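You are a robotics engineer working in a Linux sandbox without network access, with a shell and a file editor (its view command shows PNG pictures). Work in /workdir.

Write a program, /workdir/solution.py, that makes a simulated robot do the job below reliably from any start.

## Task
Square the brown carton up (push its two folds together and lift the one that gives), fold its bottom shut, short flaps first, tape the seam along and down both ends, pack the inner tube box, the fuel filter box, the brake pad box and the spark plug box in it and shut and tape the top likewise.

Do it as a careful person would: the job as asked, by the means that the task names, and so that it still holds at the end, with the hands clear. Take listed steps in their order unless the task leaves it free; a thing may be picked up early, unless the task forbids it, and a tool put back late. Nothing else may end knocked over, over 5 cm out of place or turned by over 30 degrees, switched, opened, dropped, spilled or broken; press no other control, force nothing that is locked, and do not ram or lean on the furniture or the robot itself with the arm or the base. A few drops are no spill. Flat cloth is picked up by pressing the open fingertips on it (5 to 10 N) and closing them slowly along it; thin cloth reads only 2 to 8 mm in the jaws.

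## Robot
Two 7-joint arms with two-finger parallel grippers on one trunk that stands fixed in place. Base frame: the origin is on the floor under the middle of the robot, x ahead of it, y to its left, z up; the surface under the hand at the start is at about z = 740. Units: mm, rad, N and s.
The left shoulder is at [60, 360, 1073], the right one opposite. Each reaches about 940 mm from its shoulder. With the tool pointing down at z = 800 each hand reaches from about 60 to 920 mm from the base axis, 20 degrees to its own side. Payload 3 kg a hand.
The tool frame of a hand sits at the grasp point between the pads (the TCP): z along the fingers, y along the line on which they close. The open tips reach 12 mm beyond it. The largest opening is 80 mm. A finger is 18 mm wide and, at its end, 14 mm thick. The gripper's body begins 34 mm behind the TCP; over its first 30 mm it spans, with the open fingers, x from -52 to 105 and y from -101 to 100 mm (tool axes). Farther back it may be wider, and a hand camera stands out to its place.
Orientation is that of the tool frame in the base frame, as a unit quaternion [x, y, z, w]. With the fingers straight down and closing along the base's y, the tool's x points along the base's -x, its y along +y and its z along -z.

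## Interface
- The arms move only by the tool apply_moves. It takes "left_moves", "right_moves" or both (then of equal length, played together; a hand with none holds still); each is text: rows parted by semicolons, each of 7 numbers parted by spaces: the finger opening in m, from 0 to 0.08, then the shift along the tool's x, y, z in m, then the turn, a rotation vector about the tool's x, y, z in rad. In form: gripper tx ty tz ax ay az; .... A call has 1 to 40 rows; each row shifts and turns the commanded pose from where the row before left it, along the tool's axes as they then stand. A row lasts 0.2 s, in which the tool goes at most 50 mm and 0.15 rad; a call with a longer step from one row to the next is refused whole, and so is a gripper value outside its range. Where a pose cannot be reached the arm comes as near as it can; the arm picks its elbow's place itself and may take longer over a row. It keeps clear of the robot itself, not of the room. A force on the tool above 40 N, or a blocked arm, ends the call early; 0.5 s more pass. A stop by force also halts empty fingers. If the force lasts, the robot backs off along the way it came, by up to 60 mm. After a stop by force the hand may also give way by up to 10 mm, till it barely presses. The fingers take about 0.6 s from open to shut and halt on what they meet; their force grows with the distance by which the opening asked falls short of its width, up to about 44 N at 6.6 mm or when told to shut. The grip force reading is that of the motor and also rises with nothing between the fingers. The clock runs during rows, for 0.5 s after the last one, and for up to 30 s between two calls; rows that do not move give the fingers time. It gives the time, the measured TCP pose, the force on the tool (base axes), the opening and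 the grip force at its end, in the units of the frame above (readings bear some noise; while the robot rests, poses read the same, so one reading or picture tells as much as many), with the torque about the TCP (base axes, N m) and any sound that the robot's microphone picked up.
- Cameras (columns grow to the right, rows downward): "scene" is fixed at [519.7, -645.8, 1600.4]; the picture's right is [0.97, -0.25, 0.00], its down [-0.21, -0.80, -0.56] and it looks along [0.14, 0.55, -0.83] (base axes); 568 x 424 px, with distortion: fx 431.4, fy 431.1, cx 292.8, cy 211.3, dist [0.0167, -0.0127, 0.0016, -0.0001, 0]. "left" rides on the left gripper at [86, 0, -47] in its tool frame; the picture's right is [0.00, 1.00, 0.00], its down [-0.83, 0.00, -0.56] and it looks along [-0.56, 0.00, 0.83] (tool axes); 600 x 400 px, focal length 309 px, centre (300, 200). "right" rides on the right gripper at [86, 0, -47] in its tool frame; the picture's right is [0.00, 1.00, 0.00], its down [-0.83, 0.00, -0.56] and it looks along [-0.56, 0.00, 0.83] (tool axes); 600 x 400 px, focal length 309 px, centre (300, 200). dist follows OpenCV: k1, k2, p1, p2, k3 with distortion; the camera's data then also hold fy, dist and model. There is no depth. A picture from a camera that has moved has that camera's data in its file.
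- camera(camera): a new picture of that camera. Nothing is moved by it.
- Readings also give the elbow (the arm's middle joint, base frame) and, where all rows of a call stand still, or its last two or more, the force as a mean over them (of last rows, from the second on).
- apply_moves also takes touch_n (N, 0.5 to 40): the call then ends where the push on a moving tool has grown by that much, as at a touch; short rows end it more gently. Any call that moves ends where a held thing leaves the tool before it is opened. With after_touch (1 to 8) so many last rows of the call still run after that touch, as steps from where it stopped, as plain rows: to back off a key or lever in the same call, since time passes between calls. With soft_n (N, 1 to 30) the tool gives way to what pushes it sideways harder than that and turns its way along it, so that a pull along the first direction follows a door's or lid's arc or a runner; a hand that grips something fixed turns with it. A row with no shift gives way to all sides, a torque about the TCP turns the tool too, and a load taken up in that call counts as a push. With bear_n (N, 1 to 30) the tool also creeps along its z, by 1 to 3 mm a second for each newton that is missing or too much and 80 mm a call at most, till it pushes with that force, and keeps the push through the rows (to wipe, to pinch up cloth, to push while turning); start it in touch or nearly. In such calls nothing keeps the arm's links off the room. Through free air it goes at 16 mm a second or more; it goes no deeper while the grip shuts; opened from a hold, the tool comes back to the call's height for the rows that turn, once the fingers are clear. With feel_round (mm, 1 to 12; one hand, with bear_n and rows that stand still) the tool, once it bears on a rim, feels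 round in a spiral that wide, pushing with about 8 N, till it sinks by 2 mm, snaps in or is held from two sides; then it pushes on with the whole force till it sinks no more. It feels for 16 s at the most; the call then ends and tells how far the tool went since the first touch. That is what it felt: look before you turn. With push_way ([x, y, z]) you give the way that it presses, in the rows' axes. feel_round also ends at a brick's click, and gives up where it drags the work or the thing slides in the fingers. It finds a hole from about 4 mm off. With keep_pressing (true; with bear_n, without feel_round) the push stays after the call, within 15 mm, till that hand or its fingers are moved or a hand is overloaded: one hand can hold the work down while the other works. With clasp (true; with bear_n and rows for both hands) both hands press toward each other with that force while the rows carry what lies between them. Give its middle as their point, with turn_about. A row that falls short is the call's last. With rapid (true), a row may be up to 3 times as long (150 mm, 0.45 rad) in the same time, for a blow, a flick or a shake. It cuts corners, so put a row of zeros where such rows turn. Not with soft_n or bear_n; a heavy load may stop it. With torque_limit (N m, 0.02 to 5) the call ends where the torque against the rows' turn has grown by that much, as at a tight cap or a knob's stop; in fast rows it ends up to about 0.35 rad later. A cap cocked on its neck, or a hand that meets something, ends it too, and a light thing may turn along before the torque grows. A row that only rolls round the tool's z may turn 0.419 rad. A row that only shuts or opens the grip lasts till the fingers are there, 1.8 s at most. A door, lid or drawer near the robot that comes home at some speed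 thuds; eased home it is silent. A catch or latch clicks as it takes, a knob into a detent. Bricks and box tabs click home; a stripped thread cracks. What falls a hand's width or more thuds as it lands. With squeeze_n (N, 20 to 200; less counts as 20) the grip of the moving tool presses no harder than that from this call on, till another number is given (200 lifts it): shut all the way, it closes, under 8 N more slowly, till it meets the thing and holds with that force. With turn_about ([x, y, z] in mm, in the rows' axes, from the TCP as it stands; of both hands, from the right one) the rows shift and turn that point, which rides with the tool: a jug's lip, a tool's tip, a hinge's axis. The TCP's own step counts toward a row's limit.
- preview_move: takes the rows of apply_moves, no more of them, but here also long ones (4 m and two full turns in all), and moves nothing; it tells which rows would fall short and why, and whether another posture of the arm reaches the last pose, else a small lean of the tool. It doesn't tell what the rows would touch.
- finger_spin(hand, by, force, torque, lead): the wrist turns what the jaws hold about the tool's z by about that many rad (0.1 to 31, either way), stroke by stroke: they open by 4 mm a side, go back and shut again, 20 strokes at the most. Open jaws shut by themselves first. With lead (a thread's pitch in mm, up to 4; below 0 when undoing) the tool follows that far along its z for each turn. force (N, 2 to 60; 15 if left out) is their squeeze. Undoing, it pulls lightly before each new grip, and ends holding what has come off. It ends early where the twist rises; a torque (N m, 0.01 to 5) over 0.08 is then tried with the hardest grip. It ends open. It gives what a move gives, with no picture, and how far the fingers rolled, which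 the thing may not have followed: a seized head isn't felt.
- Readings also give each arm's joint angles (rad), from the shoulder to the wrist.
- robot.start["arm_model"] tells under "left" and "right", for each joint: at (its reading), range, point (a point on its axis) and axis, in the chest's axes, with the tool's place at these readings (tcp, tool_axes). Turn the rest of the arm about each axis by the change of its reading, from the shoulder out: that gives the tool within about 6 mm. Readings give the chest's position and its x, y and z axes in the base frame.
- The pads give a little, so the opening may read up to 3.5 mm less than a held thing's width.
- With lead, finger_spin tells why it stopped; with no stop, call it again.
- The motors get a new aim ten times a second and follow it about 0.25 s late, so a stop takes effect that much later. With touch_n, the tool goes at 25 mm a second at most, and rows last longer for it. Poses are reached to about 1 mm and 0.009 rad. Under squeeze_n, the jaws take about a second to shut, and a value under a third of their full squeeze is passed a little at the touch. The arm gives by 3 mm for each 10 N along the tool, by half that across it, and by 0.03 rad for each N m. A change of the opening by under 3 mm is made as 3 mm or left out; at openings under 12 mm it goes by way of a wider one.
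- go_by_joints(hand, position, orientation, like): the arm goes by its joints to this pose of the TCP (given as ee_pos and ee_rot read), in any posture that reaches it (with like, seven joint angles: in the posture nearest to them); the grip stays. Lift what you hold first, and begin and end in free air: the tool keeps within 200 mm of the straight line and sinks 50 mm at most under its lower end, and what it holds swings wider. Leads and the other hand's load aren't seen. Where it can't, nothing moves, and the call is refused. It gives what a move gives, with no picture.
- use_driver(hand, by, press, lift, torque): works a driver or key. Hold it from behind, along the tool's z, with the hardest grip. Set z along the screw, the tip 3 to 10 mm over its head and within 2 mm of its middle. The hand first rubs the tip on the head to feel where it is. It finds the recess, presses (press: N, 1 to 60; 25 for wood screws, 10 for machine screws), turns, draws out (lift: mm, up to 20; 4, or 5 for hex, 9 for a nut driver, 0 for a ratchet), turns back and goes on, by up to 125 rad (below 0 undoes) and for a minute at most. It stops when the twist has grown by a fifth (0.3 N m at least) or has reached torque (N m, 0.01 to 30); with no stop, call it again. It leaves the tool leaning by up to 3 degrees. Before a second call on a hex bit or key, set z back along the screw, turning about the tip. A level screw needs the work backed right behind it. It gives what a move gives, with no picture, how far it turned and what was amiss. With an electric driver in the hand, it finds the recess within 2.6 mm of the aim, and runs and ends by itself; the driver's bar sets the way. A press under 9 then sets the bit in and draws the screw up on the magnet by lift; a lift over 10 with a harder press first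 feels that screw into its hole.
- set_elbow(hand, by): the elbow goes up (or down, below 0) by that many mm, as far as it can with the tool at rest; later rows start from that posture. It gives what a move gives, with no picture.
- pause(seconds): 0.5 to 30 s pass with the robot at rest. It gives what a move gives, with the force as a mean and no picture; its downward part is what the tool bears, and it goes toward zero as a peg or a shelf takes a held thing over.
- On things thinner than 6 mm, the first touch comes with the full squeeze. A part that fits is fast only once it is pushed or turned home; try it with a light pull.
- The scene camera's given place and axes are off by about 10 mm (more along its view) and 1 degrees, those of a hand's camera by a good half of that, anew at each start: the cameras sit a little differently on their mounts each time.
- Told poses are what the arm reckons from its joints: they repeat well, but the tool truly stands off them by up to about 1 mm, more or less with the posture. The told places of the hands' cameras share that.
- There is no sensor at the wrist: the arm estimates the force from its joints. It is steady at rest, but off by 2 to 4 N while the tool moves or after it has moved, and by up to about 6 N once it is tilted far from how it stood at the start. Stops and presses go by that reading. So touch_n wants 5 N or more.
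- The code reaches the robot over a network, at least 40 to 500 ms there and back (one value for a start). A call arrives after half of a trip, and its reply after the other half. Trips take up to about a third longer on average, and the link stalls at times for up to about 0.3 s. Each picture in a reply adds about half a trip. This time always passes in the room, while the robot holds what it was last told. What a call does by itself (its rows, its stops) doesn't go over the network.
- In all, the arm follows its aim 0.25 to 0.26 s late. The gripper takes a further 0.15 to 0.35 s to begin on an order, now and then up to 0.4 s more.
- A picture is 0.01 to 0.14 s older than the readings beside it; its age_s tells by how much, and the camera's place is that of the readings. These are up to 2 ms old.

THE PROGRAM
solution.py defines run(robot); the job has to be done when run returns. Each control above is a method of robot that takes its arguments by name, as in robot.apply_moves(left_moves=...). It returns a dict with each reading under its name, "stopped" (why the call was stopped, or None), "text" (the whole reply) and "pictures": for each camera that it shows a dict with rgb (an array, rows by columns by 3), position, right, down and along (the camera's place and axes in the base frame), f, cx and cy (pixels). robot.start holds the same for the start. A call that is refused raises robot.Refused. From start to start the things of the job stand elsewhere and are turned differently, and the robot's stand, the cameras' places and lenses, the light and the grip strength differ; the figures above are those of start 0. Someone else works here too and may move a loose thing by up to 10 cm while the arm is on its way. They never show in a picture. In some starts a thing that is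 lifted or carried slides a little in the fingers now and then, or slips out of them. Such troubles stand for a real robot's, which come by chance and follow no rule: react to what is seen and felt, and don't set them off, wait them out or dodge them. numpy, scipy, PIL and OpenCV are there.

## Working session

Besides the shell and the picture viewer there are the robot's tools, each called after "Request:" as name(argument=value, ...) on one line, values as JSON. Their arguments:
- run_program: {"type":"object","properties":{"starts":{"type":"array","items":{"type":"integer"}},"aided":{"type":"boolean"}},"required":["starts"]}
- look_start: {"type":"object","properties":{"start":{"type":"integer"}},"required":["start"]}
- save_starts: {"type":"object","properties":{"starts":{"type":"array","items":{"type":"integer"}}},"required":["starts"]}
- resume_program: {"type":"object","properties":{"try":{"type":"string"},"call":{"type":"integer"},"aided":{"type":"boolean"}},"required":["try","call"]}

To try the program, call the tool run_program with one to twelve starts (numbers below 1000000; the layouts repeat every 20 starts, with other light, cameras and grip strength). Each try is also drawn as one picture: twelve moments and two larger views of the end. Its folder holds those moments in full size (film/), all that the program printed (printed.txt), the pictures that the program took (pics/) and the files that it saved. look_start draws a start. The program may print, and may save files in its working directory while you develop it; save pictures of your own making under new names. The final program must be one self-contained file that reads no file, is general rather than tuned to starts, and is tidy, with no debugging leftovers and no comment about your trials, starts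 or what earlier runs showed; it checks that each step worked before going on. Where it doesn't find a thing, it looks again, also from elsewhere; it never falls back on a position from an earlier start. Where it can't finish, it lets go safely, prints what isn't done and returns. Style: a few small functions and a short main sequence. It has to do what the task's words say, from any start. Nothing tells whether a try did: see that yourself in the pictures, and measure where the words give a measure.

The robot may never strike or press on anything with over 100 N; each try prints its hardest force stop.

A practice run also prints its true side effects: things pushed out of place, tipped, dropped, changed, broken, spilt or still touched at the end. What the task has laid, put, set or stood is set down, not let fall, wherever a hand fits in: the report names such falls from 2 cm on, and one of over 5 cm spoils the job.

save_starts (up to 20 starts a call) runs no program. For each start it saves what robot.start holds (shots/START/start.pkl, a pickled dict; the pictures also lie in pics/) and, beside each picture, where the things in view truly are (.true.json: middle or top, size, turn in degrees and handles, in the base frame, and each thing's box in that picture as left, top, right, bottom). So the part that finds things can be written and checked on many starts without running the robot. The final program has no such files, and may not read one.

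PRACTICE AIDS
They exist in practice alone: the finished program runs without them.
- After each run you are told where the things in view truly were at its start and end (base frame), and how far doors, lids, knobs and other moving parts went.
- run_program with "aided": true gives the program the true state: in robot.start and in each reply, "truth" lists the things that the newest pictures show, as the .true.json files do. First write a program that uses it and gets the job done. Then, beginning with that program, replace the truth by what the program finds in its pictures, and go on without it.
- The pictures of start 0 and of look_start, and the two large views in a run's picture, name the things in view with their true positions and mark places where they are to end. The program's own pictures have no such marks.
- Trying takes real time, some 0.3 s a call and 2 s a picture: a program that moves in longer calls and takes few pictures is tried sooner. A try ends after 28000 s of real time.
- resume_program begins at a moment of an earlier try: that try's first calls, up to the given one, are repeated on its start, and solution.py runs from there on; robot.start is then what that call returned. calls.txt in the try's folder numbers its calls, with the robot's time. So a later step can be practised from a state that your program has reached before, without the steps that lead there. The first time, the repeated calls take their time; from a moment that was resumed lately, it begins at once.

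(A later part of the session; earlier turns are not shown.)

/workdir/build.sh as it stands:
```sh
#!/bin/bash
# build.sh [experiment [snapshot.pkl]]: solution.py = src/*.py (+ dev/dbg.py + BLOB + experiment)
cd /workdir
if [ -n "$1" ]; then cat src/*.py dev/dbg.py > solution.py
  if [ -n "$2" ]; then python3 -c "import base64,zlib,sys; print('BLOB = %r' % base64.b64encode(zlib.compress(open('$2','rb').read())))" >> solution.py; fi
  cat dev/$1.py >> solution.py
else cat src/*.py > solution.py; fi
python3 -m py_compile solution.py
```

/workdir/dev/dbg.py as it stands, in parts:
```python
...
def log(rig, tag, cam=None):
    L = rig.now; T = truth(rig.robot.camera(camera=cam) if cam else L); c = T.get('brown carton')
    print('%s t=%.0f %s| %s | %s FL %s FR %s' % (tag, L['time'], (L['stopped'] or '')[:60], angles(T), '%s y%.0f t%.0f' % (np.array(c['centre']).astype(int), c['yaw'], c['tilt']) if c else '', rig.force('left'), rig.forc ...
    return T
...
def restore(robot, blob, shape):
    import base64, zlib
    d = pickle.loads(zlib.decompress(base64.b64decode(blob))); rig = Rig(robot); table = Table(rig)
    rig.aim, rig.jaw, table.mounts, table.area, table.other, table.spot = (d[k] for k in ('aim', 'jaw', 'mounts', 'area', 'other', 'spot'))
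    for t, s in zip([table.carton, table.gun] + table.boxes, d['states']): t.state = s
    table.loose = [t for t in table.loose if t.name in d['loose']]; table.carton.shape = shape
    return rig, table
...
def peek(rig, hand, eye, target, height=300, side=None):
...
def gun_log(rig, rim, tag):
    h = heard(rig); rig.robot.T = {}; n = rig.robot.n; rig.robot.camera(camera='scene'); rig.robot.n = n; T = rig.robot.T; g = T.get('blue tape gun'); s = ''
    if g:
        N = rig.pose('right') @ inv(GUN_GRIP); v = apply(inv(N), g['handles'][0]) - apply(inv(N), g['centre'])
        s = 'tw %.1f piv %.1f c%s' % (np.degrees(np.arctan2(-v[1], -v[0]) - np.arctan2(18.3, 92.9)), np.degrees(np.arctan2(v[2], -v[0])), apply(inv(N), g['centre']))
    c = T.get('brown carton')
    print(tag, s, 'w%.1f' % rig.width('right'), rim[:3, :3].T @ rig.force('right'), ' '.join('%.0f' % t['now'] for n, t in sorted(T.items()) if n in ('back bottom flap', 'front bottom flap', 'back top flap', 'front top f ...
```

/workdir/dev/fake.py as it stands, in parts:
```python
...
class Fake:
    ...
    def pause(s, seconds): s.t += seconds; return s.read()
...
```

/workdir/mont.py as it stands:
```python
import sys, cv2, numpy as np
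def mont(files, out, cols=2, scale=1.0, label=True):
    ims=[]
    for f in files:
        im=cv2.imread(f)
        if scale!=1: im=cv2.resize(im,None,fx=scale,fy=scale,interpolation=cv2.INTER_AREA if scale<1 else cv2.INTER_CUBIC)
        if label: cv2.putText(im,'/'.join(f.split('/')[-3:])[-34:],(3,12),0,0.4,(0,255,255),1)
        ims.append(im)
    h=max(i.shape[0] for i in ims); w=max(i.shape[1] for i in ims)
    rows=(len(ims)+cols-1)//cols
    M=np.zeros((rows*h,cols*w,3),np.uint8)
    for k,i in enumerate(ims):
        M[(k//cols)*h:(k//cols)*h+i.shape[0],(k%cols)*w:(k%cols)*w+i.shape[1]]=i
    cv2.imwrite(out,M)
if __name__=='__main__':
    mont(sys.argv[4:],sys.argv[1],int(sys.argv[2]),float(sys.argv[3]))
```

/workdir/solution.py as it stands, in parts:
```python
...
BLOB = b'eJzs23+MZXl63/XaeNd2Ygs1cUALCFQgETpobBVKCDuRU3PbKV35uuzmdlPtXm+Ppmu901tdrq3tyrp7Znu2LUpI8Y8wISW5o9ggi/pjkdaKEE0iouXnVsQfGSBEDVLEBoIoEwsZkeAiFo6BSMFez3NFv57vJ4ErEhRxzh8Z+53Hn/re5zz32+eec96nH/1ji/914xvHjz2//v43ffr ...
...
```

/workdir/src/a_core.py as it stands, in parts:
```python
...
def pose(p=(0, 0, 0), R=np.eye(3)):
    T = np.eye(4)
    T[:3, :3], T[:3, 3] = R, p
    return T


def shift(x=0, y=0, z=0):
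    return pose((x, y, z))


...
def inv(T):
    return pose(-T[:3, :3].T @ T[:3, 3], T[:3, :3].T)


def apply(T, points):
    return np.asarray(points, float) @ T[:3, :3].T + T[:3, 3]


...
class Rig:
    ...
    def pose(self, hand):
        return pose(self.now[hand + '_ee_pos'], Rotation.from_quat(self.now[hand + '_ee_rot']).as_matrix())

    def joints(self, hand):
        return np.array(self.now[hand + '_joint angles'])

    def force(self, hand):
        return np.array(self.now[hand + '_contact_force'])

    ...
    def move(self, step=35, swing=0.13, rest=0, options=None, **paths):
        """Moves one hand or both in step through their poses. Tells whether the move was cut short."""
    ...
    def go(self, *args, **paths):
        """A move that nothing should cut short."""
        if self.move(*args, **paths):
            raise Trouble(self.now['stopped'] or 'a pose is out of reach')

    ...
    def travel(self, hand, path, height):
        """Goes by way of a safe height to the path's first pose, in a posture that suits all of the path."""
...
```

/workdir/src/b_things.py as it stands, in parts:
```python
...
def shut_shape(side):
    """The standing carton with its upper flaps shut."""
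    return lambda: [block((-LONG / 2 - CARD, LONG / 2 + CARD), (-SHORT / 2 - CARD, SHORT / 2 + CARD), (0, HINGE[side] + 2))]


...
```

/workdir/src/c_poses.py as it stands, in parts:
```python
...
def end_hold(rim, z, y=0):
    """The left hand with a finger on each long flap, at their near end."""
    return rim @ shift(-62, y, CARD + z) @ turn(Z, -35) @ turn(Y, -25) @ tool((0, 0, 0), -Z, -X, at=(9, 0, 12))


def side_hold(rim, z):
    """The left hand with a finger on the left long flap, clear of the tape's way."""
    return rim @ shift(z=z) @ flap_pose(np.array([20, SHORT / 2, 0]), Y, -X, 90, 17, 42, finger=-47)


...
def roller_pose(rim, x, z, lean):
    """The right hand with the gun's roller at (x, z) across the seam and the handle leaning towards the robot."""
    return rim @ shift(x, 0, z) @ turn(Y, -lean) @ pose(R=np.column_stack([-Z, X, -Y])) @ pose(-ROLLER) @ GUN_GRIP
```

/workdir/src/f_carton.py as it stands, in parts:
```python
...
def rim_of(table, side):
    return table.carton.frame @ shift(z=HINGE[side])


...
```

Request:
resume_program(try="066_start38", call=98, aided=true)

```text
start 38: the program ran to its end; ended at 219 s after 34 calls; force stops 0; side effects: pc carton back bottom is still touched; pc carton front bottom is still touched; pc gun is still touched; picture: runs/067_start38/film.png
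truly, at the start (base frame, mm): brown carton middle [615.0, -247.0, 742.0], turned -108.0 degrees; inner tube box middle [657.0, -48.0, 762.0], turned 0.0 degrees; brown carton inside top [568.0, -231.0, 818.0], turned -108.0 degrees; fuel filter box middle [575.0, 87.0, 760.0], turned -90.0 degrees; brake pad box middle [457.0, 29.0, 751.0], turned -13.0 degrees; spark plug box middle [536.0, -63.0, 753.0], turned -166.0 degrees; brown carton back bottom flap middle [479.0, -360.0, 751.0], turned to 0.0 degrees (shut 90.0, open 0.0); brown carton back wall middle [568.0, -389.0, 751.0], turned to 178.0 degrees (shut 90.0, open 0.0); brown carton right bottom flap middle [473.0, -390.0, 744.0], turned to -0.0 degrees (shut 90.0, open 0.0); brown carton back top flap middle [657.0, -418.0, 751.0], turned to 0.0 degrees (shut 90.0, open 0.0); brown carton front bottom flap middle [526.0, -217.0, 742.0], turned to 0.0 degrees (shut 90.0, open 0.0); brown carton left bottom flap middle [539.0, -190.0, 748.0], turned to 0.0 degrees (shut 90.0, open 0.0); brown carton left wall middle [624.0, -218.0, 748.0], turned to 2.0 degrees (shut 90.0, open 0.0); blue tape gun middle [602.0, -592.0, 769.0], turned -2.0 degrees; brown carton front top flap middle [704.0, -276.0, 742.0], turned to 0.0 degrees (shut 90.0, open 0.0); brown carton left top flap middle [710.0, -246.0, 748.0], turned to 0.0 degrees (shut 90.0, open 0.0)
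truly, at the end (base frame, mm): brown carton middle [481.0, -165.0, 871.0], turned -155.0 degrees; inner tube box middle [657.0, -48.0, 762.0], turned 0.0 degrees; brown carton inside top [513.0, -234.0, 921.0], turned -155.0 degrees; fuel filter box middle [575.0, 87.0, 760.0], turned -90.0 degrees; brake pad box middle [457.0, 29.0, 751.0], turned -13.0 degrees; spark plug box middle [536.0, -63.0, 753.0], turned -166.0 degrees; brown carton right bottom flap middle [449.0, -266.0, 923.0], turned to 90.0 degrees (shut 90.0, open 0.0); blue tape gun middle [593.0, -196.0, 1082.0], turned -107.0 degrees; brown carton back bottom flap middle [524.0, -272.0, 927.0], turned to 90.3 degrees (shut 90.0, open 0.0); brown carton right wall middle [413.0, -280.0, 871.0], turned to 87.4 degrees (shut 90.0, open 0.0); brown carton front bottom flap middle [497.0, -199.0, 927.0], turned to 90.3 degrees (shut 90.0, open 0.0); brown carton back wall middle [540.0, -307.0, 871.0], turned to 92.6 degrees (shut 90.0, open 0.0); brown carton left bottom flap middle [572.0, -206.0, 923.0], turned to 90.0 degrees (shut 90.0, open 0.0); brown carton right top flap middle [413.0, -280.0, 781.0], turned to 0.0 degrees (shut 90.0, open 0.0); brown carton left wall middle [608.0, -191.0, 871.0], turned to 87.4 degrees (shut 90.0, open 0.0); brown carton front top flap middle [481.0, -164.0, 778.0], turned to -0.7 degrees (shut 90.0, open 0.0)
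truly, parts that move: brown carton back bottom flap turns from 90 (shut) to 0 (open) degrees: 0 at the start, -55.5 to 90.3 on the way, 90.3 at the end; brown carton back wall turns from 90 (shut) to 0 (open) degrees: 178 at the start, 92.5 to 178 on the way, 92.6 at the end; brown carton right bottom flap turns from 90 (shut) to 0 (open) degrees: -0 at the start, -0 to 90 on the way, 90 at the end; brown carton back top flap turns from 90 (shut) to 0 (open) degrees: 0 at the start, 0 to 2.6 on the way, 2.6 at the end; brown carton front bottom flap turns from 90 (shut) to 0 (open) degrees: 0 at the start, -55.2 to 90.3 on the way, 90.3 at the end; brown carton left bottom flap turns from 90 (shut) to 0 (open) degrees: 0 at the start, 0 to 90 on the way, 90 at the end; brown carton left wall turns from 90 (shut) to 0 (open) degrees: 2 at the start, 2 to 87.5 on the way, 87.4 at the end; brown carton front top flap turns from 90 (shut) to 0 (open) degrees: 0 at the start, -0.8 to 3.4 on the way, -0.7 at the end
  #1 t=184 see carton True 0.95 was [ 504.2 -242.5   22.8] is [ 506.3 -234.9   25. ] true [ 511.  -235.5 -155. ] bbf=90 btf=3 fbf=90 lbf=90 lw=87 rbf=90
  #5 t=190 see tape True 0.80 was [ 601.2 -593.1   -2.3] is [ 600.5 -593.2   -2.1] true [ 602. -592.   -2.   29.    0.] 
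== take_gun  done at call 9 t=197
21.2
start tw -0.6 piv -0.1 c[-0.3  0.6 28.6] w22.0 [-1.4 -4.2 -5.7] 90 90 -1 [ 7.5 73.7]  
== at wall done at call 11 t=203
128 -58 6 tw -0.4 piv -0.3 c[ 0.   1.1 29.5] w22.0 [ 0.2 -4.  -6.7] 90 90 -1 [ 7.5 73.7]  
122 -58 6 tw -0.3 piv -0.8 c[-0.2  1.2 29.9] w22.0 [ 3.5 -3.2 -6.4] 90 90 -1 [ 6.6 74.1]  hh76
116 -58 6 tw 1.0 piv -0.2 c[-0.6  1.7 29.2] w22.3 [ 4.9 -3.  -5.8] 90 90 -1 [ 6.6 74.1]  hh71
110 -58 6 tw 1.9 piv -0.7 c[ 0.   2.8 30.1] w22.9 [ 4.7 -3.1 -5.5] 90 90 -1 [ 6.6 74.1]  hh66
   #16 t=210 heard: rip
110 -45 6 tw 3.0 piv -0.3 c[-0.3  3.3 29.4] w22.9 [ 3.4 -4.8 -6.5] 90 90 -1 [ 6.6 74.1]  rip hh72
   #17 t=211 heard: rip
110 -30 6 tw 3.1 piv -0.4 c[-0.7  3.3 29.8] w22.9 [ 3.6 -4.  -7. ] 90 90 -1 [ 6.6 74.1]  rip hh78
110 -4 6 tw 2.3 piv -0.6 c[-0.3  3.4 29.9] w22.9 [ 3.8 -4.4 -5.7] 90 90 -1 [ 6.6 74.1]  
108 6 6 tw 3.0 piv -0.2 c[-0.9  3.2 29.4] w22.9 [ 3.5 -3.1 -3.6] 90 90 -1 [ 6.6 74.1]  
   #20 t=216 heard: rip
100 11 0 tw 3.7 piv -0.2 c[-0.8  3.6 29.9] w23.0 [ 3.6 -2.7  0.7] 90 90 -1 [ 6.6 74.1]  rip 
   #21 t=217 heard: rip
80 11 0 tw -1.8 piv -0.0 c[ 1.5 -0.2 29.7] w22.1 [-0.9 -3.8  1.5] 90 90 -1 [ 6.6 74.1]  rip 
   #22 t=219 heard: rip
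50 11 0 tw -1.8 piv 0.1 c[ 1.5 -0.3 30. ] w22.1 [ 0.6 -4.   1.3] 90 90 -1 [ 6.6 74.1]  rip wh71
```

```bash
cd /workdir && cat > dev/e19.py <<'EOF'
def run(robot):
    rig, table = restore(robot, BLOB, shut_shape('bottom'))
    rim = rim_of(table, 'bottom'); rig.aim['right'] = roller_pose(rim, 50, 11, 0)
    def G(x, z, psi, step=8): rig.move(step, right=roller_pose(rim, x, z, psi)); gun_log(rig, rim, '%d %d %d' % (x, z, psi))
    rig.go(left=[end_hold(rim, 35), end_hold(rim, 70, 110)]); gun_log(rig, rim, 'left off')
    rig.travel('left', [rim @ shift(y=50) @ inv(rim) @ side_hold(rim, 50), side_hold(rim, -8)], 230)
    rig.go(left=side_hold(rim, 12)); rig.go(5, left=side_hold(rim, -8)); gun_log(rig, rim, 'side'); print(rig.force('left'))
    for x in (0, -50, -88): G(x, 11, 0, 12)
    G(-100, 14, 2); G(-100, 16, 25); G(-102, 15, 52)
    for x, z in ((-113, 12), (-120, 5), (-122, -4), (-118, -12), (-110, -16), (-108, -25), (-108, -40), (-108, -58)): G(x, z, 52)
    for psi in (46, 40): G(-110, -58, psi)
    G(-170, -58, 40); G(-170, 30, 40, 30)
    rig.move(left=shift(y=60, z=90) @ rig.aim['left'])
    rig.move(right=shift(y=-200, z=30) @ rig.aim['right']); robot.pause(seconds=2); log(rig, 'free', 'scene')
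    peek(rig, 'left', apply(rim, (215, 130, 90)), apply(rim, (80, 0, -30)))
    peek(rig, 'left', apply(rim, (-220, 130, 90)), apply(rim, (-80, 0, -30)))
EOF
tail -3 runs/067_start38/calls.txt; ls runs/067_start38/ runs/067_start38/pics | head -30; ./build.sh e19 runs/067_start38/snap_11.pkl
```

```text
130 217.2 s camera
131 218.8 s apply_moves
132 219.0 s camera
runs/067_start38/:
calls.txt
film
film.png
pics
printed.txt
snap_11.pkl
snap_9.pkl
solution.py

runs/067_start38/pics:
129_right.json
129_right.png
133_right.json
133_right.png
142_scene.json
142_scene.png
144_scene.json
144_scene.png
146_scene.json
146_scene.png
148_scene.json
148_scene.png
150_scene.json
150_scene.png
152_scene.json
152_scene.png
154_scene.json
154_scene.png
156_scene.json
```

Request:
resume_program(try="067_start38", call=131, aided=true)

```text
start 38: the program ran to its end; ended at 276 s after 50 calls; force stops 0; side effects: pc gun is still touched; picture: runs/068_start38/film.png
truly, at the start (base frame, mm): brown carton middle [615.0, -247.0, 742.0], turned -108.0 degrees; inner tube box middle [657.0, -48.0, 762.0], turned 0.0 degrees; brown carton inside top [568.0, -231.0, 818.0], turned -108.0 degrees; fuel filter box middle [575.0, 87.0, 760.0], turned -90.0 degrees; brake pad box middle [457.0, 29.0, 751.0], turned -13.0 degrees; spark plug box middle [536.0, -63.0, 753.0], turned -166.0 degrees; brown carton back bottom flap middle [479.0, -360.0, 751.0], turned to 0.0 degrees (shut 90.0, open 0.0); brown carton back wall middle [568.0, -389.0, 751.0], turned to 178.0 degrees (shut 90.0, open 0.0); brown carton right bottom flap middle [473.0, -390.0, 744.0], turned to -0.0 degrees (shut 90.0, open 0.0); brown carton back top flap middle [657.0, -418.0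, 751.0], turned to 0.0 degrees (shut 90.0, open 0.0); brown carton front bottom flap middle [526.0, -217.0, 742.0], turned to 0.0 degrees (shut 90.0, open 0.0); brown carton left bottom flap middle [539.0, -190.0, 748.0], turned to 0.0 degrees (shut 90.0, open 0.0); brown carton left wall middle [624.0, -218.0, 748.0], turned to 2.0 degrees (shut 90.0, open 0.0); blue tape gun middle [602.0, -592.0, 769.0], turned -2.0 degrees; brown carton front top flap middle [704.0, -276.0, 742.0], turned to 0.0 degrees (shut 90.0, open 0.0); brown carton left top flap middle [710.0, -246.0, 748.0], turned to 0.0 degrees (shut 90.0, open 0.0)
truly, at the end (base frame, mm): brown carton middle [481.0, -163.0, 871.0], turned -155.0 degrees; inner tube box middle [657.0, -48.0, 762.0], turned 0.0 degrees; brown carton inside top [513.0, -232.0, 921.0], turned -155.0 degrees; fuel filter box middle [575.0, 87.0, 760.0], turned -90.0 degrees; brake pad box middle [457.0, 29.0, 751.0], turned -13.0 degrees; spark plug box middle [536.0, -63.0, 753.0], turned -166.0 degrees; blue tape gun middle [301.0, -534.0, 1117.0], turned 24.0 degrees; brown carton right bottom flap middle [448.0, -264.0, 923.0], turned to 90.0 degrees (shut 90.0, open 0.0); brown carton right wall middle [413.0, -279.0, 871.0], turned to 87.4 degrees (shut 90.0, open 0.0); brown carton front bottom flap middle [497.0, -197.0, 927.0], turned to 90.3 degrees (shut 90.0, open 0.0); brown carton back bottom flap middle [523.0, -270.0, 927.0], turned to 90.2 degrees (shut 90.0, open 0.0); brown carton right top flap middle [413.0, -278.0, 782.0], turned to 0.0 degrees (shut 90.0, open 0.0); brown carton left bottom flap middle [572.0, -203.0, 923.0], turned to 90.0 degrees (shut 90.0, open 0.0); brown carton back wall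 middle [539.0, -305.0, 871.0], turned to 92.6 degrees (shut 90.0, open 0.0); brown carton front top flap middle [481.0, -163.0, 778.0], turned to 1.0 degrees (shut 90.0, open 0.0); brown carton left wall middle [607.0, -189.0, 871.0], turned to 87.4 degrees (shut 90.0, open 0.0)
truly, parts that move: brown carton back bottom flap turns from 90 (shut) to 0 (open) degrees: 0 at the start, 0 to 90.3 on the way, 90.2 at the end; brown carton back wall turns from 90 (shut) to 0 (open) degrees: 178 at the start, 92.6 to 178 on the way, 92.6 at the end; brown carton right bottom flap turns from 90 (shut) to 0 (open) degrees: -0 at the start, -0 to 90 on the way, 90 at the end; brown carton back top flap turns from 90 (shut) to 0 (open) degrees: 0 at the start, 0 to 0 on the way, 0 at the end; brown carton front bottom flap turns from 90 (shut) to 0 (open) degrees: 0 at the start, 0 to 90.3 on the way, 90.3 at the end; brown carton left bottom flap turns from 90 (shut) to 0 (open) degrees: 0 at the start, 0 to 90 on the way, 90 at the end; brown carton left wall turns from 90 (shut) to 0 (open) degrees: 2 at the start, 2 to 87.4 on the way, 87.4 at the end; brown carton front top flap turns from 90 (shut) to 0 (open) degrees: 0 at the start, -0.8 to 1 on the way, 1 at the end
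left off tw -1.5 piv -0.1 c[ 1.5  0.1 29.2] w22.1 [-1.3 -3.5  2.5] 90 90 0 [ 7.5 75.9]  
side tw -1.7 piv -0.5 c[ 1.5 -0.2 30.3] w22.1 [ 0.2 -4.6  2.6] 90 90 0 [ 7. 75.]  
[-1.4  1.2 13. ]
   #5 t=228 heard: rip
0 11 0 tw -1.7 piv -0.0 c[ 1.5 -0.1 30.1] w22.1 [ 1.5 -3.4  6.6] 90 90 -0 [ 7. 75.]  rip 
   #6 t=230 heard: rip
-50 11 0 tw -1.7 piv -0.2 c[ 1.6 -0.1 29.5] w22.1 [ 0.1 -3.4  7.4] 90 90 -0 [ 7. 75.]  rip 
   #7 t=232 heard: rip
-88 11 0 tw -1.6 piv -0.2 c[ 1.6 -0.3 30.3] w22.1 [ 2.2 -2.6 12.8] 90 90 -0 [ 7. 75.]  rip 
-100 14 2 tw -1.4 piv -0.7 c[ 1.8  0.6 30.3] w22.1 [ 0.8 -4.  -5. ] 90 90 -0 [ 7. 75.]  
-100 16 25 tw -3.1 piv -0.4 c[ 2.7 -1.4 30.1] w22.7 [-0.8 -3.6 -5.2] 90 90 -0 [ 7. 75.]  
   #10 t=240 heard: rip
-102 15 52 tw -5.9 piv -1.5 c[ 3.2 -4.  31.6] w23.6 [-0.4 -2.  -3.8] 90 90 -0 [ 7. 75.]  rip 
-113 12 52 tw -6.0 piv -1.4 c[ 4.3 -3.9 30.8] w23.6 [-0.5 -3.1 -6.5] 90 90 -0 [ 7. 75.]  
-120 5 52 tw -6.1 piv -1.9 c[ 4.  -4.5 31.7] w23.6 [ 0.5 -3.2 -3.9] 90 90 -0 [ 7. 75.]  
-122 -4 52 tw -5.8 piv -1.4 c[ 3.9 -4.4 31. ] w23.6 [ 0.2 -5.1 -4.5] 90 90 -0 [ 7. 75.]  
-118 -12 52 tw -5.6 piv -2.0 c[ 3.1 -4.1 31.6] w23.6 [ 0.9 -3.5 -4.4] 90 90 -0 [ 7. 75.]  
-110 -16 52 tw -6.0 piv -1.4 c[ 3.5 -4.6 30.9] w23.6 [-0.4 -3.5 -5.6] 90 90 -0 [ 7. 75.]  
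-108 -25 52 tw -6.0 piv -2.0 c[ 3.9 -4.1 31.4] w23.6 [ 0.6 -4.7 -4.6] 90 90 -0 [ 7. 75.]  
-108 -40 52 tw -6.0 piv -1.4 c[ 3.2 -4.1 31.3] w23.6 [ 0.3 -3.  -3.7] 90 90 -0 [ 7. 75.]  
-108 -58 52 tw -6.0 piv -2.0 c[ 3.3 -4.4 31.9] w23.6 [-0.1 -3.  -5.1] 90 90 -0 [ 7. 75.]  
-110 -58 46 tw -5.4 piv -1.5 c[ 4.1 -3.8 30.7] w23.6 [ 0.6 -3.9 -4.4] 90 90 -0 [ 7. 75.]  
-110 -58 40 tw -5.9 piv -1.5 c[ 3.6 -4.2 30.9] w23.6 [-2.1 -4.8 -4.9] 90 90 -0 [ 7. 75.]  
   #21 t=257 the right upper arm leant on something, up to 6 N / heard: snap
-170 -58 40 tw -7.9 piv -1.2 c[ 4.6 -6.1 30.8] w24.3 [ 4.6 -3.4 -5.2] 90 90 -0 [ 7. 75.]  snap 
-170 30 40 tw -7.4 piv -0.8 c[ 4.5 -5.2 31. ] w24.1 [ 0.9 -3.3 -5.2] 90 90 -0 [ 7. 75.]  
free t=262 | bbf=90 fbf=90 lbf=90 lw=87 rbf=90 | [ 481 -163  871] y-155 t90 FL [0.1 1.7 1.9] FR [ 0.5 -3.3 -4.9]
```

```bash
cd /workdir && ls runs/068_start38/pics | grep -v "scene\|json"; python3 mont.py v/a.png 2 1.2 runs/067_start38/pics/129_right.png runs/067_start38/pics/133_right.png runs/068_start38/pics/*_left.png
```

```text
214_left.png
216_left.png
```

View /workdir/v/a.png

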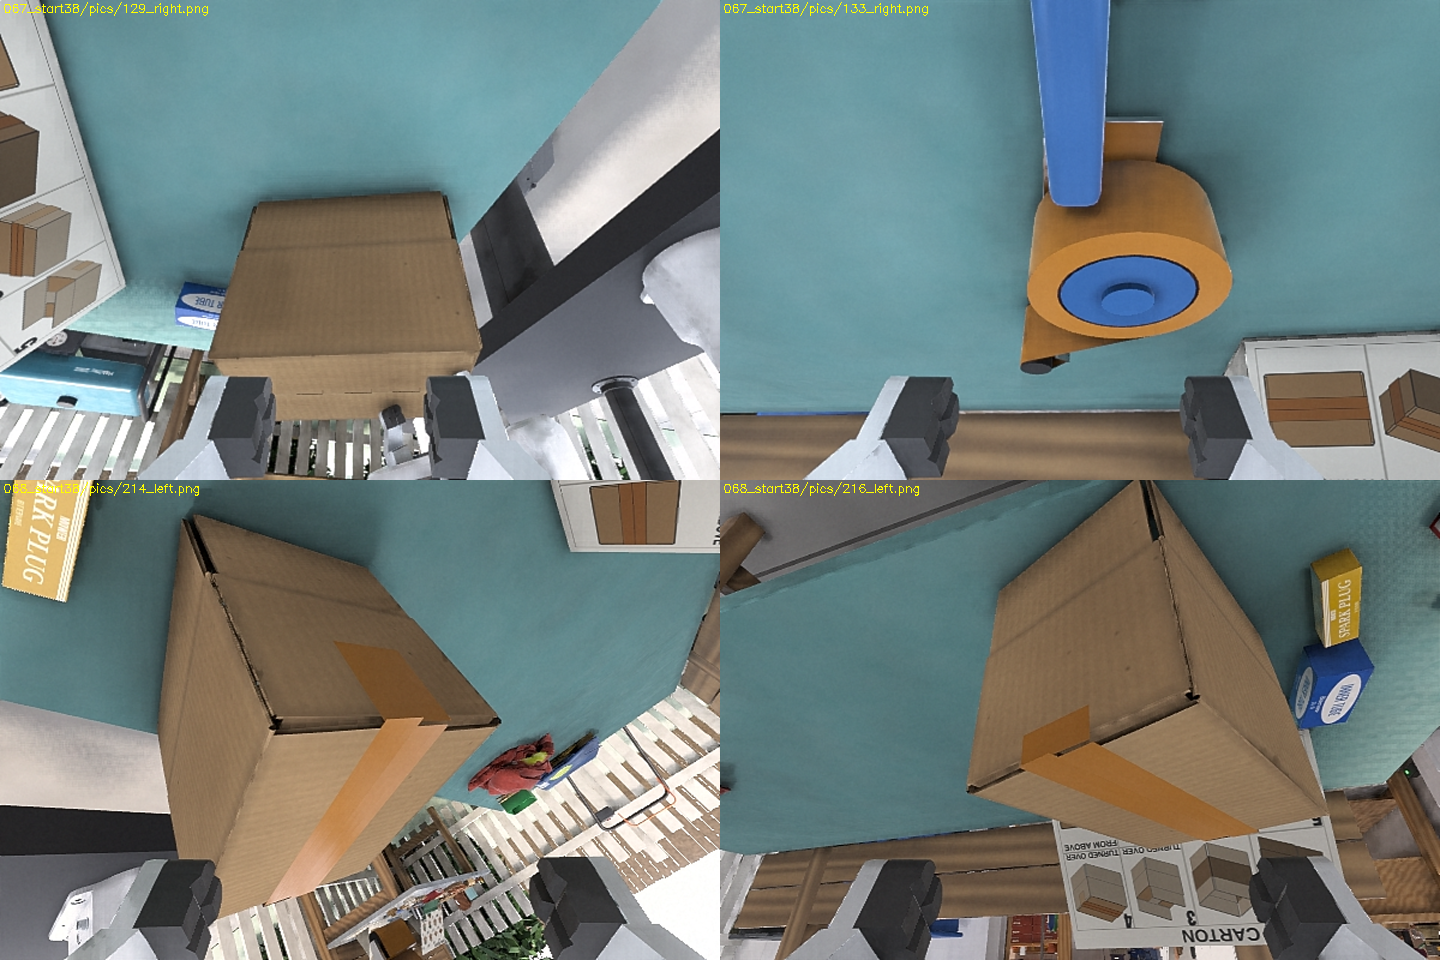

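```bash
cd /workdir && cat > dev/e19.py <<'EOF'
def run(robot):
    rig, table = restore(robot, BLOB, shut_shape('bottom'))
    rim = rim_of(table, 'bottom'); rig.aim['right'] = roller_pose(rim, -100, 14, 2); rig.aim['left'] = side_hold(rim, -8)
    def G(x, z, psi, step=8): rig.move(step, right=roller_pose(rim, x, z, psi)); gun_log(rig, rim, '%d %d %d' % (x, z, psi))
    G(-90, 14, 2); G(-90, 15, 25); G(-90, 15, 50); print(rig.robot.pause(seconds=1)['right_ft_torque'], rig.pose('right')[:3, :3])
    for x, z in ((-100, 14), (-106, 9), (-108, 2), (-104, -4), (-100, -8), (-97, -20), (-97, -35), (-97, -48), (-92, -48), (-92, -20), (-92, -48)): G(x, z, 50)
    G(-130, -40, 40); G(-130, 40, 20, 30)
    rig.move(left=shift(y=60, z=90) @ rig.aim['left'])
    rig.move(right=shift(y=-200, z=30) @ rig.aim['right'])
    peek(rig, 'left', apply(rim, (-220, 130, 90)), apply(rim, (-80, 0, -30)))
    peek(rig, 'left', np.array([520, -120, 1150]), np.array([60, -300, 800]))
EOF
sed -n 140,152p runs/068_start38/calls.txt | tr '\n' ';'; ./build.sh e19 runs/067_start38/snap_11.pkl
```

```text
140 230.3 s apply_moves;141 230.5 s camera;142 232.1 s apply_moves;143 232.3 s camera;144 233.7 s apply_moves;145 233.9 s camera;146 236.6 s apply_moves;147 236.8 s camera;148 240.1 s apply_moves;149 240.2 s camera;150 241.4 s apply_moves;151 241.6 s camera;152 242.8 s apply_moves;
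```

Request:
resume_program(try="068_start38", call=144, aided=true)

```text
start 38: the program ran to its end; ended at 277 s after 43 calls; force stops 0; side effects: pc gun is still touched; picture: runs/069_start38/film.png
truly, at the start (base frame, mm): brown carton middle [615.0, -247.0, 742.0], turned -108.0 degrees; inner tube box middle [657.0, -48.0, 762.0], turned 0.0 degrees; brown carton inside top [568.0, -231.0, 818.0], turned -108.0 degrees; fuel filter box middle [575.0, 87.0, 760.0], turned -90.0 degrees; brake pad box middle [457.0, 29.0, 751.0], turned -13.0 degrees; spark plug box middle [536.0, -63.0, 753.0], turned -166.0 degrees; brown carton back bottom flap middle [479.0, -360.0, 751.0], turned to 0.0 degrees (shut 90.0, open 0.0); brown carton back wall middle [568.0, -389.0, 751.0], turned to 178.0 degrees (shut 90.0, open 0.0); brown carton right bottom flap middle [473.0, -390.0, 744.0], turned to -0.0 degrees (shut 90.0, open 0.0); brown carton back top flap middle [657.0, -418.0, 751.0], turned to 0.0 degrees (shut 90.0, open 0.0); brown carton front bottom flap middle [526.0, -217.0, 742.0], turned to 0.0 degrees (shut 90.0, open 0.0); brown carton left bottom flap middle [539.0, -190.0, 748.0], turned to 0.0 degrees (shut 90.0, open 0.0); brown carton left wall middle [624.0, -218.0, 748.0], turned to 2.0 degrees (shut 90.0, open 0.0); blue tape gun middle [602.0, -592.0, 769.0], turned -2.0 degrees; brown carton front top flap middle [704.0, -276.0, 742.0], turned to 0.0 degrees (shut 90.0, open 0.0); brown carton left top flap middle [710.0, -246.0, 748.0], turned to 0.0 degrees (shut 90.0, open 0.0)
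truly, at the end (base frame, mm): brown carton middle [480.0, -161.0, 871.0], turned -155.0 degrees; inner tube box middle [657.0, -48.0, 762.0], turned 0.0 degrees; brown carton inside top [512.0, -231.0, 921.0], turned -155.0 degrees; fuel filter box middle [575.0, 87.0, 760.0], turned -90.0 degrees; brake pad box middle [457.0, 29.0, 751.0], turned -13.0 degrees; spark plug box middle [536.0, -63.0, 753.0], turned -166.0 degrees; blue tape gun middle [389.0, -497.0, 1135.0], turned 10.0 degrees; brown carton front bottom flap middle [496.0, -196.0, 927.0], turned to 90.3 degrees (shut 90.0, open 0.0); brown carton right bottom flap middle [448.0, -262.0, 923.0], turned to 90.0 degrees (shut 90.0, open 0.0); brown carton left bottom flap middle [571.0, -202.0, 923.0], turned to 90.0 degrees (shut 90.0, open 0.0); brown carton back bottom flap middle [523.0, -269.0, 927.0], turned to 90.3 degrees (shut 90.0, open 0.0); brown carton right wall middle [412.0, -277.0, 871.0], turned to 87.4 degrees (shut 90.0, open 0.0); brown carton left wall middle [607.0, -188.0, 871.0], turned to 87.4 degrees (shut 90.0, open 0.0); brown carton back wall middle [539.0, -303.0, 871.0], turned to 92.6 degrees (shut 90.0, open 0.0); brown carton front top flap middle [481.0, -162.0, 778.0], turned to 0.7 degrees (shut 90.0, open 0.0)
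truly, parts that move: brown carton back bottom flap turns from 90 (shut) to 0 (open) degrees: 0 at the start, 0 to 90.3 on the way, 90.3 at the end; brown carton back wall turns from 90 (shut) to 0 (open) degrees: 178 at the start, 92.6 to 178 on the way, 92.6 at the end; brown carton right bottom flap turns from 90 (shut) to 0 (open) degrees: -0 at the start, -0 to 90 on the way, 90 at the end; brown carton back top flap turns from 90 (shut) to 0 (open) degrees: 0 at the start, 0 to 0 on the way, 0 at the end; brown carton front bottom flap turns from 90 (shut) to 0 (open) degrees: 0 at the start, 0 to 90.3 on the way, 90.3 at the end; brown carton left bottom flap turns from 90 (shut) to 0 (open) degrees: 0 at the start, 0 to 90 on the way, 90 at the end; brown carton left wall turns from 90 (shut) to 0 (open) degrees: 2 at the start, 2 to 87.4 on the way, 87.4 at the end; brown carton front top flap turns from 90 (shut) to 0 (open) degrees: 0 at the start, -0.7 to 0.7 on the way, 0.7 at the end
-90 14 2 tw -1.0 piv -0.6 c[ 2.3 -0.1 30.3] w22.1 [-1.  -4.1 -0.7] 90 90 -0 [ 7. 75.]  
-90 15 25 tw -0.6 piv -0.7 c[ 1.8  0.5 30.6] w22.0 [ 0.9 -2.6 -1.8] 90 90 -0 [ 7. 75.]  
-90 15 50 tw -1.0 piv -0.0 c[ 2.1 -0.1 29.9] w22.0 [-0.3 -4.5 -1.9] 90 90 -0 [ 7. 75.]  
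[0.21, -0.05, 0.03] [[-0.8  0.6 -0.2]
 [-0.   0.3  1. ]
 [ 0.6  0.8 -0.2]]
-100 14 50 tw -0.9 piv -0.5 c[ 1.3 -0.  30. ] w22.0 [-0.2 -5.6  1.1] 90 90 -0 [ 7. 75.]  
-106 9 50 tw 1.1 piv -1.0 c[ 0.9  1.1 30. ] w22.5 [-0.7 -3.4  2.9] 90 90 -0 [ 7. 75.]  
-108 2 50 tw 4.2 piv -1.1 c[-0.8  3.3 30.7] w23.4 [-2.7 -3.2  4.8] 90 90 -0 [ 7. 75.]  
-104 -4 50 tw 6.2 piv -1.5 c[-1.7  5.  30.6] w24.3 [ 0.4 -4.2  2.7] 90 90 -0 [ 7. 75.]  
   #9 t=249 heard: rip
-100 -8 50 tw 7.6 piv -1.3 c[-2.1  6.1 30.1] w24.8 [ 0.1 -4.5  2.5] 90 90 -0 [ 7. 75.]  rip 
-97 -20 50 tw 12.0 piv -2.2 c[-6.   8.7 30.4] w26.6 [-0.5 -4.4  4.5] 90 90 -0 [ 7. 75.]  
   #11 t=251 heard: rip
-97 -35 50 tw 17.2 piv -3.8 c[-8.3 12.2 31.5] w29.0 [-0.9 -3.   5.2] 90 90 -0 [ 7. 75.]  rip 
-97 -48 50 tw 21.3 piv -4.2 c[-9.6 14.7 30.8] w31.0 [ 0.3 -3.2  6.1] 90 90 -0 [ 7. 75.]  
-92 -48 50 tw 21.2 piv -4.9 c[-9.7 14.1 31.3] w31.0 [-1.6 -3.5  6.3] 90 90 -0 [ 7. 75.]  
-92 -20 50 tw 14.0 piv -5.2 c[-3.8 10.7 32. ] w27.5 [-1.3 -2.8 -2.2] 90 90 -0 [ 7. 75.]  
-92 -48 50 tw 21.9 piv -6.7 c[-6.4 16.1 33.1] w31.0 [-0.5 -3.3  4.6] 90 90 -0 [ 7. 75.]  
   #16 t=259 the right upper arm leant on something, up to 14 N
-130 -40 40 tw 24.0 piv -7.4 c[-7.8 17.2 33.1] w32.4 [ 6.8 -7.9 -7.2] 90 90 -0 [ 7. 75.]  
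   #17 t=261 the right upper arm leant on something, up to 18 N
-130 40 20 tw -3.3 piv -6.5 c[12.  -2.  36.9] w22.7 [-1.4 -3.5 -4.6] 90 90 -0 [ 7. 75.]  
   #19 t=264 heard: snap
```

```bash
cd /workdir && ls runs/069_start38/film; python3 mont.py v/a.png 2 1.1 runs/069_start38/pics/*_left.png runs/069_start38/film/07*.png shots/18/pics/*scene.png
```

```text
00_217s.png
01_235s.png
02_238s.png
03_244s.png
04_246s.png
05_249s.png
06_250s.png
07_253s.png
08_256s.png
09_259s.png
10_261s.png
11_277s.png
```

View /workdir/v/a.png

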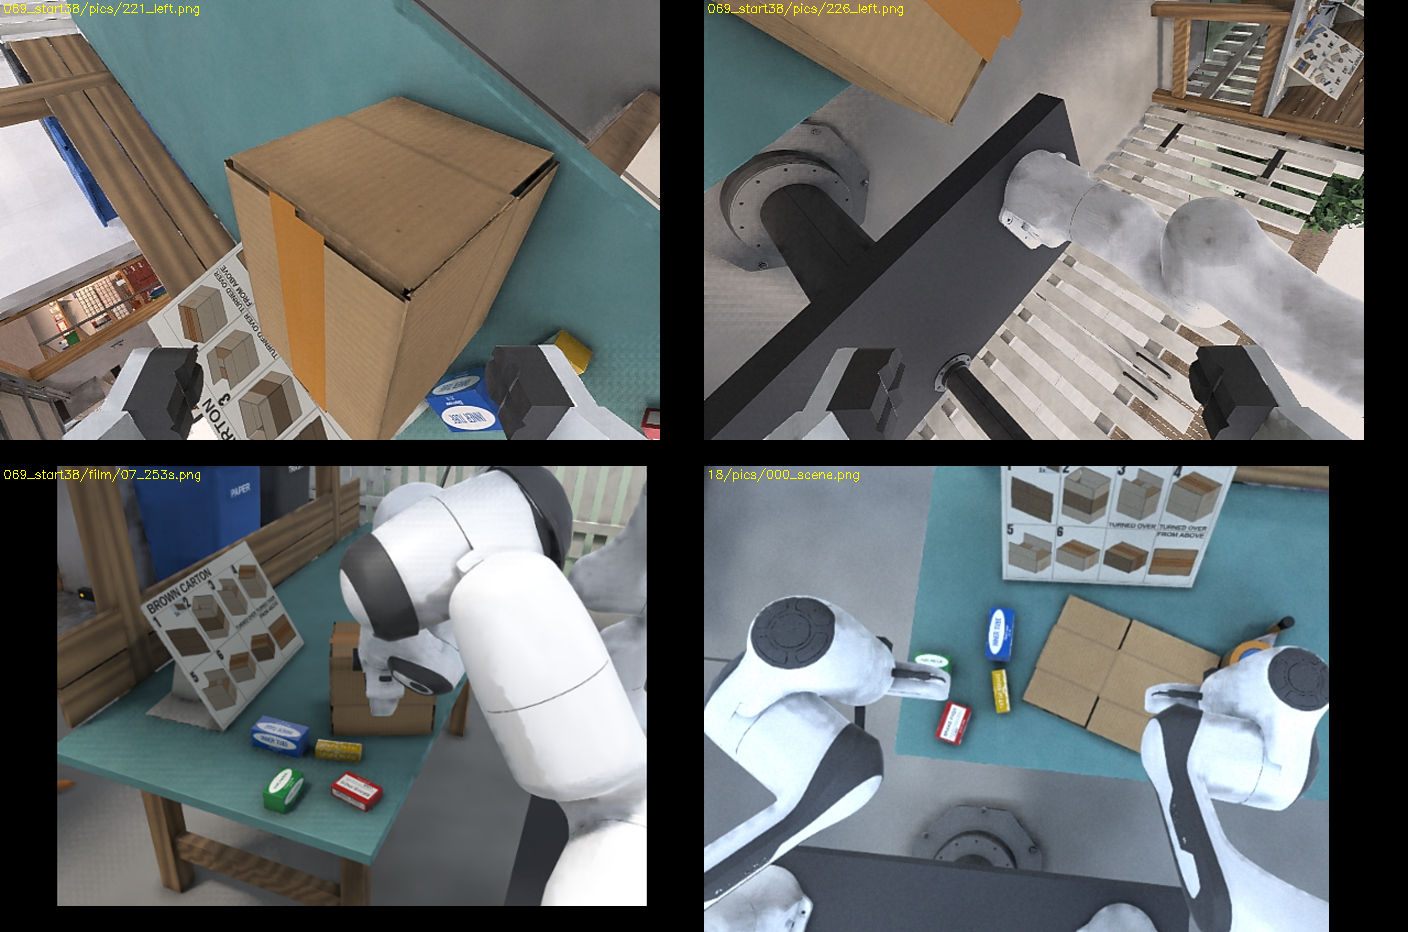

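```bash
cd /workdir && cat > dev/e19.py <<'EOF'
def run(robot):
    rig, table = restore(robot, BLOB, shut_shape('bottom'))
    rim = rim_of(table, 'bottom'); rig.aim['right'] = roller_pose(rim, -100, 14, 2); rig.aim['left'] = side_hold(rim, -8)
    def G(x, z, psi, step=8): rig.move(step, right=roller_pose(rim, x, z, psi)); gun_log(rig, rim, '%d %d %d' % (x, z, psi))
    G(-90, 15, 25); G(-92, 15, 52); print(rig.robot.pause(seconds=1)['right_ft_torque'], rig.joints('right').tolist())
    for x, z in ((-104, 15), (-112, 13), (-112, 4), (-104, 4), (-98, 4), (-98, -10), (-98, -25), (-98, -40), (-92, -40), (-92, -10), (-92, -35)): G(x, z, 52)
    G(-115, -20, 52); G(-115, 40, 52, 30); G(-60, 80, 10, 30)
    rig.move(left=shift(y=60, z=90) @ rig.aim['left'])
    rig.move(right=shift(y=-200, z=30) @ rig.aim['right'])
    peek(rig, 'left', apply(rim, (-220, 130, 90)), apply(rim, (-80, 0, -30)))
EOF
./build.sh e19 runs/067_start38/snap_11.pkl
```

```text
(no output)
```

Request:
resume_program(try="068_start38", call=144, aided=true)

```text
start 38: the program ran to its end; ended at 271 s after 39 calls; force stops 0; side effects: pc gun is still touched; picture: runs/070_start38/film.png
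truly, at the start (base frame, mm): brown carton middle [615.0, -247.0, 742.0], turned -108.0 degrees; inner tube box middle [657.0, -48.0, 762.0], turned 0.0 degrees; brown carton inside top [568.0, -231.0, 818.0], turned -108.0 degrees; fuel filter box middle [575.0, 87.0, 760.0], turned -90.0 degrees; brake pad box middle [457.0, 29.0, 751.0], turned -13.0 degrees; spark plug box middle [536.0, -63.0, 753.0], turned -166.0 degrees; brown carton back bottom flap middle [479.0, -360.0, 751.0], turned to 0.0 degrees (shut 90.0, open 0.0); brown carton back wall middle [568.0, -389.0, 751.0], turned to 178.0 degrees (shut 90.0, open 0.0); brown carton right bottom flap middle [473.0, -390.0, 744.0], turned to -0.0 degrees (shut 90.0, open 0.0); brown carton back top flap middle [657.0, -418.0, 751.0], turned to 0.0 degrees (shut 90.0, open 0.0); brown carton front bottom flap middle [526.0, -217.0, 742.0], turned to 0.0 degrees (shut 90.0, open 0.0); brown carton left bottom flap middle [539.0, -190.0, 748.0], turned to 0.0 degrees (shut 90.0, open 0.0); brown carton left wall middle [624.0, -218.0, 748.0], turned to 2.0 degrees (shut 90.0, open 0.0); blue tape gun middle [602.0, -592.0, 769.0], turned -2.0 degrees; brown carton front top flap middle [704.0, -276.0, 742.0], turned to 0.0 degrees (shut 90.0, open 0.0); brown carton left top flap middle [710.0, -246.0, 748.0], turned to 0.0 degrees (shut 90.0, open 0.0)
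truly, at the end (base frame, mm): brown carton middle [481.0, -162.0, 871.0], turned -155.0 degrees; inner tube box middle [657.0, -48.0, 762.0], turned 0.0 degrees; brown carton inside top [514.0, -232.0, 921.0], turned -155.0 degrees; fuel filter box middle [575.0, 87.0, 760.0], turned -90.0 degrees; brake pad box middle [457.0, 29.0, 751.0], turned -13.0 degrees; spark plug box middle [536.0, -63.0, 753.0], turned -166.0 degrees; blue tape gun middle [471.0, -453.0, 1181.0], turned 22.0 degrees; brown carton right bottom flap middle [449.0, -264.0, 923.0], turned to 90.0 degrees (shut 90.0, open 0.0); brown carton right wall middle [414.0, -279.0, 871.0], turned to 87.4 degrees (shut 90.0, open 0.0); brown carton front bottom flap middle [498.0, -197.0, 927.0], turned to 90.3 degrees (shut 90.0, open 0.0); brown carton back bottom flap middle [524.0, -270.0, 927.0], turned to 90.2 degrees (shut 90.0, open 0.0); brown carton right top flap middle [414.0, -278.0, 782.0], turned to 0.0 degrees (shut 90.0, open 0.0); brown carton left bottom flap middle [572.0, -203.0, 923.0], turned to 90.0 degrees (shut 90.0, open 0.0); brown carton back wall middle [541.0, -304.0, 871.0], turned to 92.6 degrees (shut 90.0, open 0.0); brown carton front top flap middle [482.0, -163.0, 778.0], turned to 1.0 degrees (shut 90.0, open 0.0); brown carton left wall middle [608.0, -188.0, 871.0], turned to 87.4 degrees (shut 90.0, open 0.0)
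truly, parts that move: brown carton back bottom flap turns from 90 (shut) to 0 (open) degrees: 0 at the start, 0 to 90.3 on the way, 90.2 at the end; brown carton back wall turns from 90 (shut) to 0 (open) degrees: 178 at the start, 92.6 to 178 on the way, 92.6 at the end; brown carton right bottom flap turns from 90 (shut) to 0 (open) degrees: -0 at the start, -0 to 90 on the way, 90 at the end; brown carton back top flap turns from 90 (shut) to 0 (open) degrees: 0 at the start, 0 to 0 on the way, 0 at the end; brown carton front bottom flap turns from 90 (shut) to 0 (open) degrees: 0 at the start, 0 to 90.3 on the way, 90.3 at the end; brown carton left bottom flap turns from 90 (shut) to 0 (open) degrees: 0 at the start, 0 to 90 on the way, 90 at the end; brown carton left wall turns from 90 (shut) to 0 (open) degrees: 2 at the start, 2 to 87.4 on the way, 87.4 at the end; brown carton front top flap turns from 90 (shut) to 0 (open) degrees: 0 at the start, -0.2 to 1 on the way, 1 at the end
-90 15 25 tw -5.7 piv -0.8 c[ 4.1 -4.1 30.4] w23.6 [-0.1 -3.4 -2.9] 90 90 -0 [ 7. 75.]  
   #2 t=240 heard: rip
-92 15 52 tw -8.6 piv -2.3 c[ 3.1 -6.1 31.7] w24.7 [-2.3 -2.9 -5.2] 90 90 -0 [ 7.9 74.6]  rip 
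[-0.05, 0.63, 0.04] [-1.314, -0.503, 0.682, 2.704, 0.908, 2.19, -0.541]
-104 15 52 tw -8.9 piv -2.3 c[ 2.6 -6.4 31.7] w24.7 [-0.7 -3.9 -4. ] 90 90 -0 [ 7.9 74.6]  
-112 13 52 tw -8.8 piv -1.7 c[ 2.9 -6.3 31.1] w24.7 [-0.4 -4.4 -4.5] 90 90 -0 [ 7.9 74.6]  
-112 4 52 tw -8.9 piv -2.3 c[ 2.9 -6.2 31.7] w24.7 [-0.  -3.6 -4.4] 90 90 -0 [ 7.9 74.6]  
-104 4 52 tw -9.1 piv -2.3 c[ 2.8 -6.9 32. ] w24.7 [-1.  -3.2 -4.5] 90 90 -0 [ 7.9 74.6]  
-98 4 52 tw -8.8 piv -1.7 c[ 3.1 -6.5 31.4] w24.7 [-0.2 -4.7 -5.2] 90 90 -0 [ 7.9 74.6]  
-98 -10 52 tw -8.3 piv -1.8 c[ 3.2 -5.9 31.6] w24.7 [-0.8 -3.7 -3.6] 90 90 0 [ 7.9 74.6]  
-98 -25 52 tw -8.6 piv -2.4 c[ 2.8 -6.4 31.6] w24.7 [ 0.5 -3.4 -5.5] 90 90 0 [ 7.9 74.6]  
-98 -40 52 tw -8.1 piv -2.1 c[ 3.2 -6.  32. ] w24.7 [-0.4 -4.  -3.5] 90 90 0 [ 7.9 74.6]  
-92 -40 52 tw -8.4 piv -2.3 c[ 2.6 -5.8 31.8] w24.7 [-5.  -5.  -3.3] 90 90 0 [ 7.9 74.6]  
-92 -10 52 tw -9.1 piv -1.6 c[ 3.8 -6.  30.7] w24.7 [-3.5 -4.1 -5.9] 90 90 0 [ 8.4 75.5]  
   #14 t=257 heard: snap, rip
-92 -35 52 tw -8.9 piv -1.7 c[ 3.4 -6.5 31.3] w24.7 [-4.1 -3.5 -5. ] 90 90 0 [ 7.9 74.6]  snap, rip 
-115 -20 52 tw -8.6 piv -2.3 c[ 3.2 -6.1 31.8] w24.7 [ 1.2 -3.1 -6. ] 90 90 0 [ 7.9 74.6]  
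-115 40 52 tw -8.9 piv -1.7 c[ 3.2 -6.2 31.5] w24.7 [-0.6 -2.6 -4.6] 90 90 0 [ 7.9 74.6]  
   #17 t=263 heard: snap
-60 80 10 tw -1.2 piv -0.8 c[ 2.7  0.4 30.8] w22.0 [ 0.5 -3.9 -5.9] 90 90 0 [ 7.9 74.6]  snap
```

```bash
cd /workdir && cat > dev/e19.py <<'EOF'
def run(robot):
    rig, table = restore(robot, BLOB, shut_shape('bottom'))
    rim = rim_of(table, 'bottom'); away = rim @ shift(y=-130)
    def G(x, z, psi, step=20): rig.move(step, right=roller_pose(away, x, z, psi), rest=4); gun_log(rig, rim, '%d %d %d' % (x, z, psi) + str(rim[:3, :3].T @ rig.now['right_ft_torque'] * 100))
    G(150, -58, 4)
    for psi in (0, 20, 30, 40, 50, 60, 70, 80, 50, 0): G(150, 0, psi)
EOF
sed -n 107,111p runs/067_start38/calls.txt | tr '\n' ';'; ./build.sh e19 runs/067_start38/snap_11.pkl;  python3 mont.py v/a.png 2 1.1 runs/070_start38/pics/*_left.png
```

```text
107 197.1 s apply_moves;108 201.9 s apply_moves;109 203.2 s apply_moves;110 203.3 s camera;111 204.9 s apply_moves;
```

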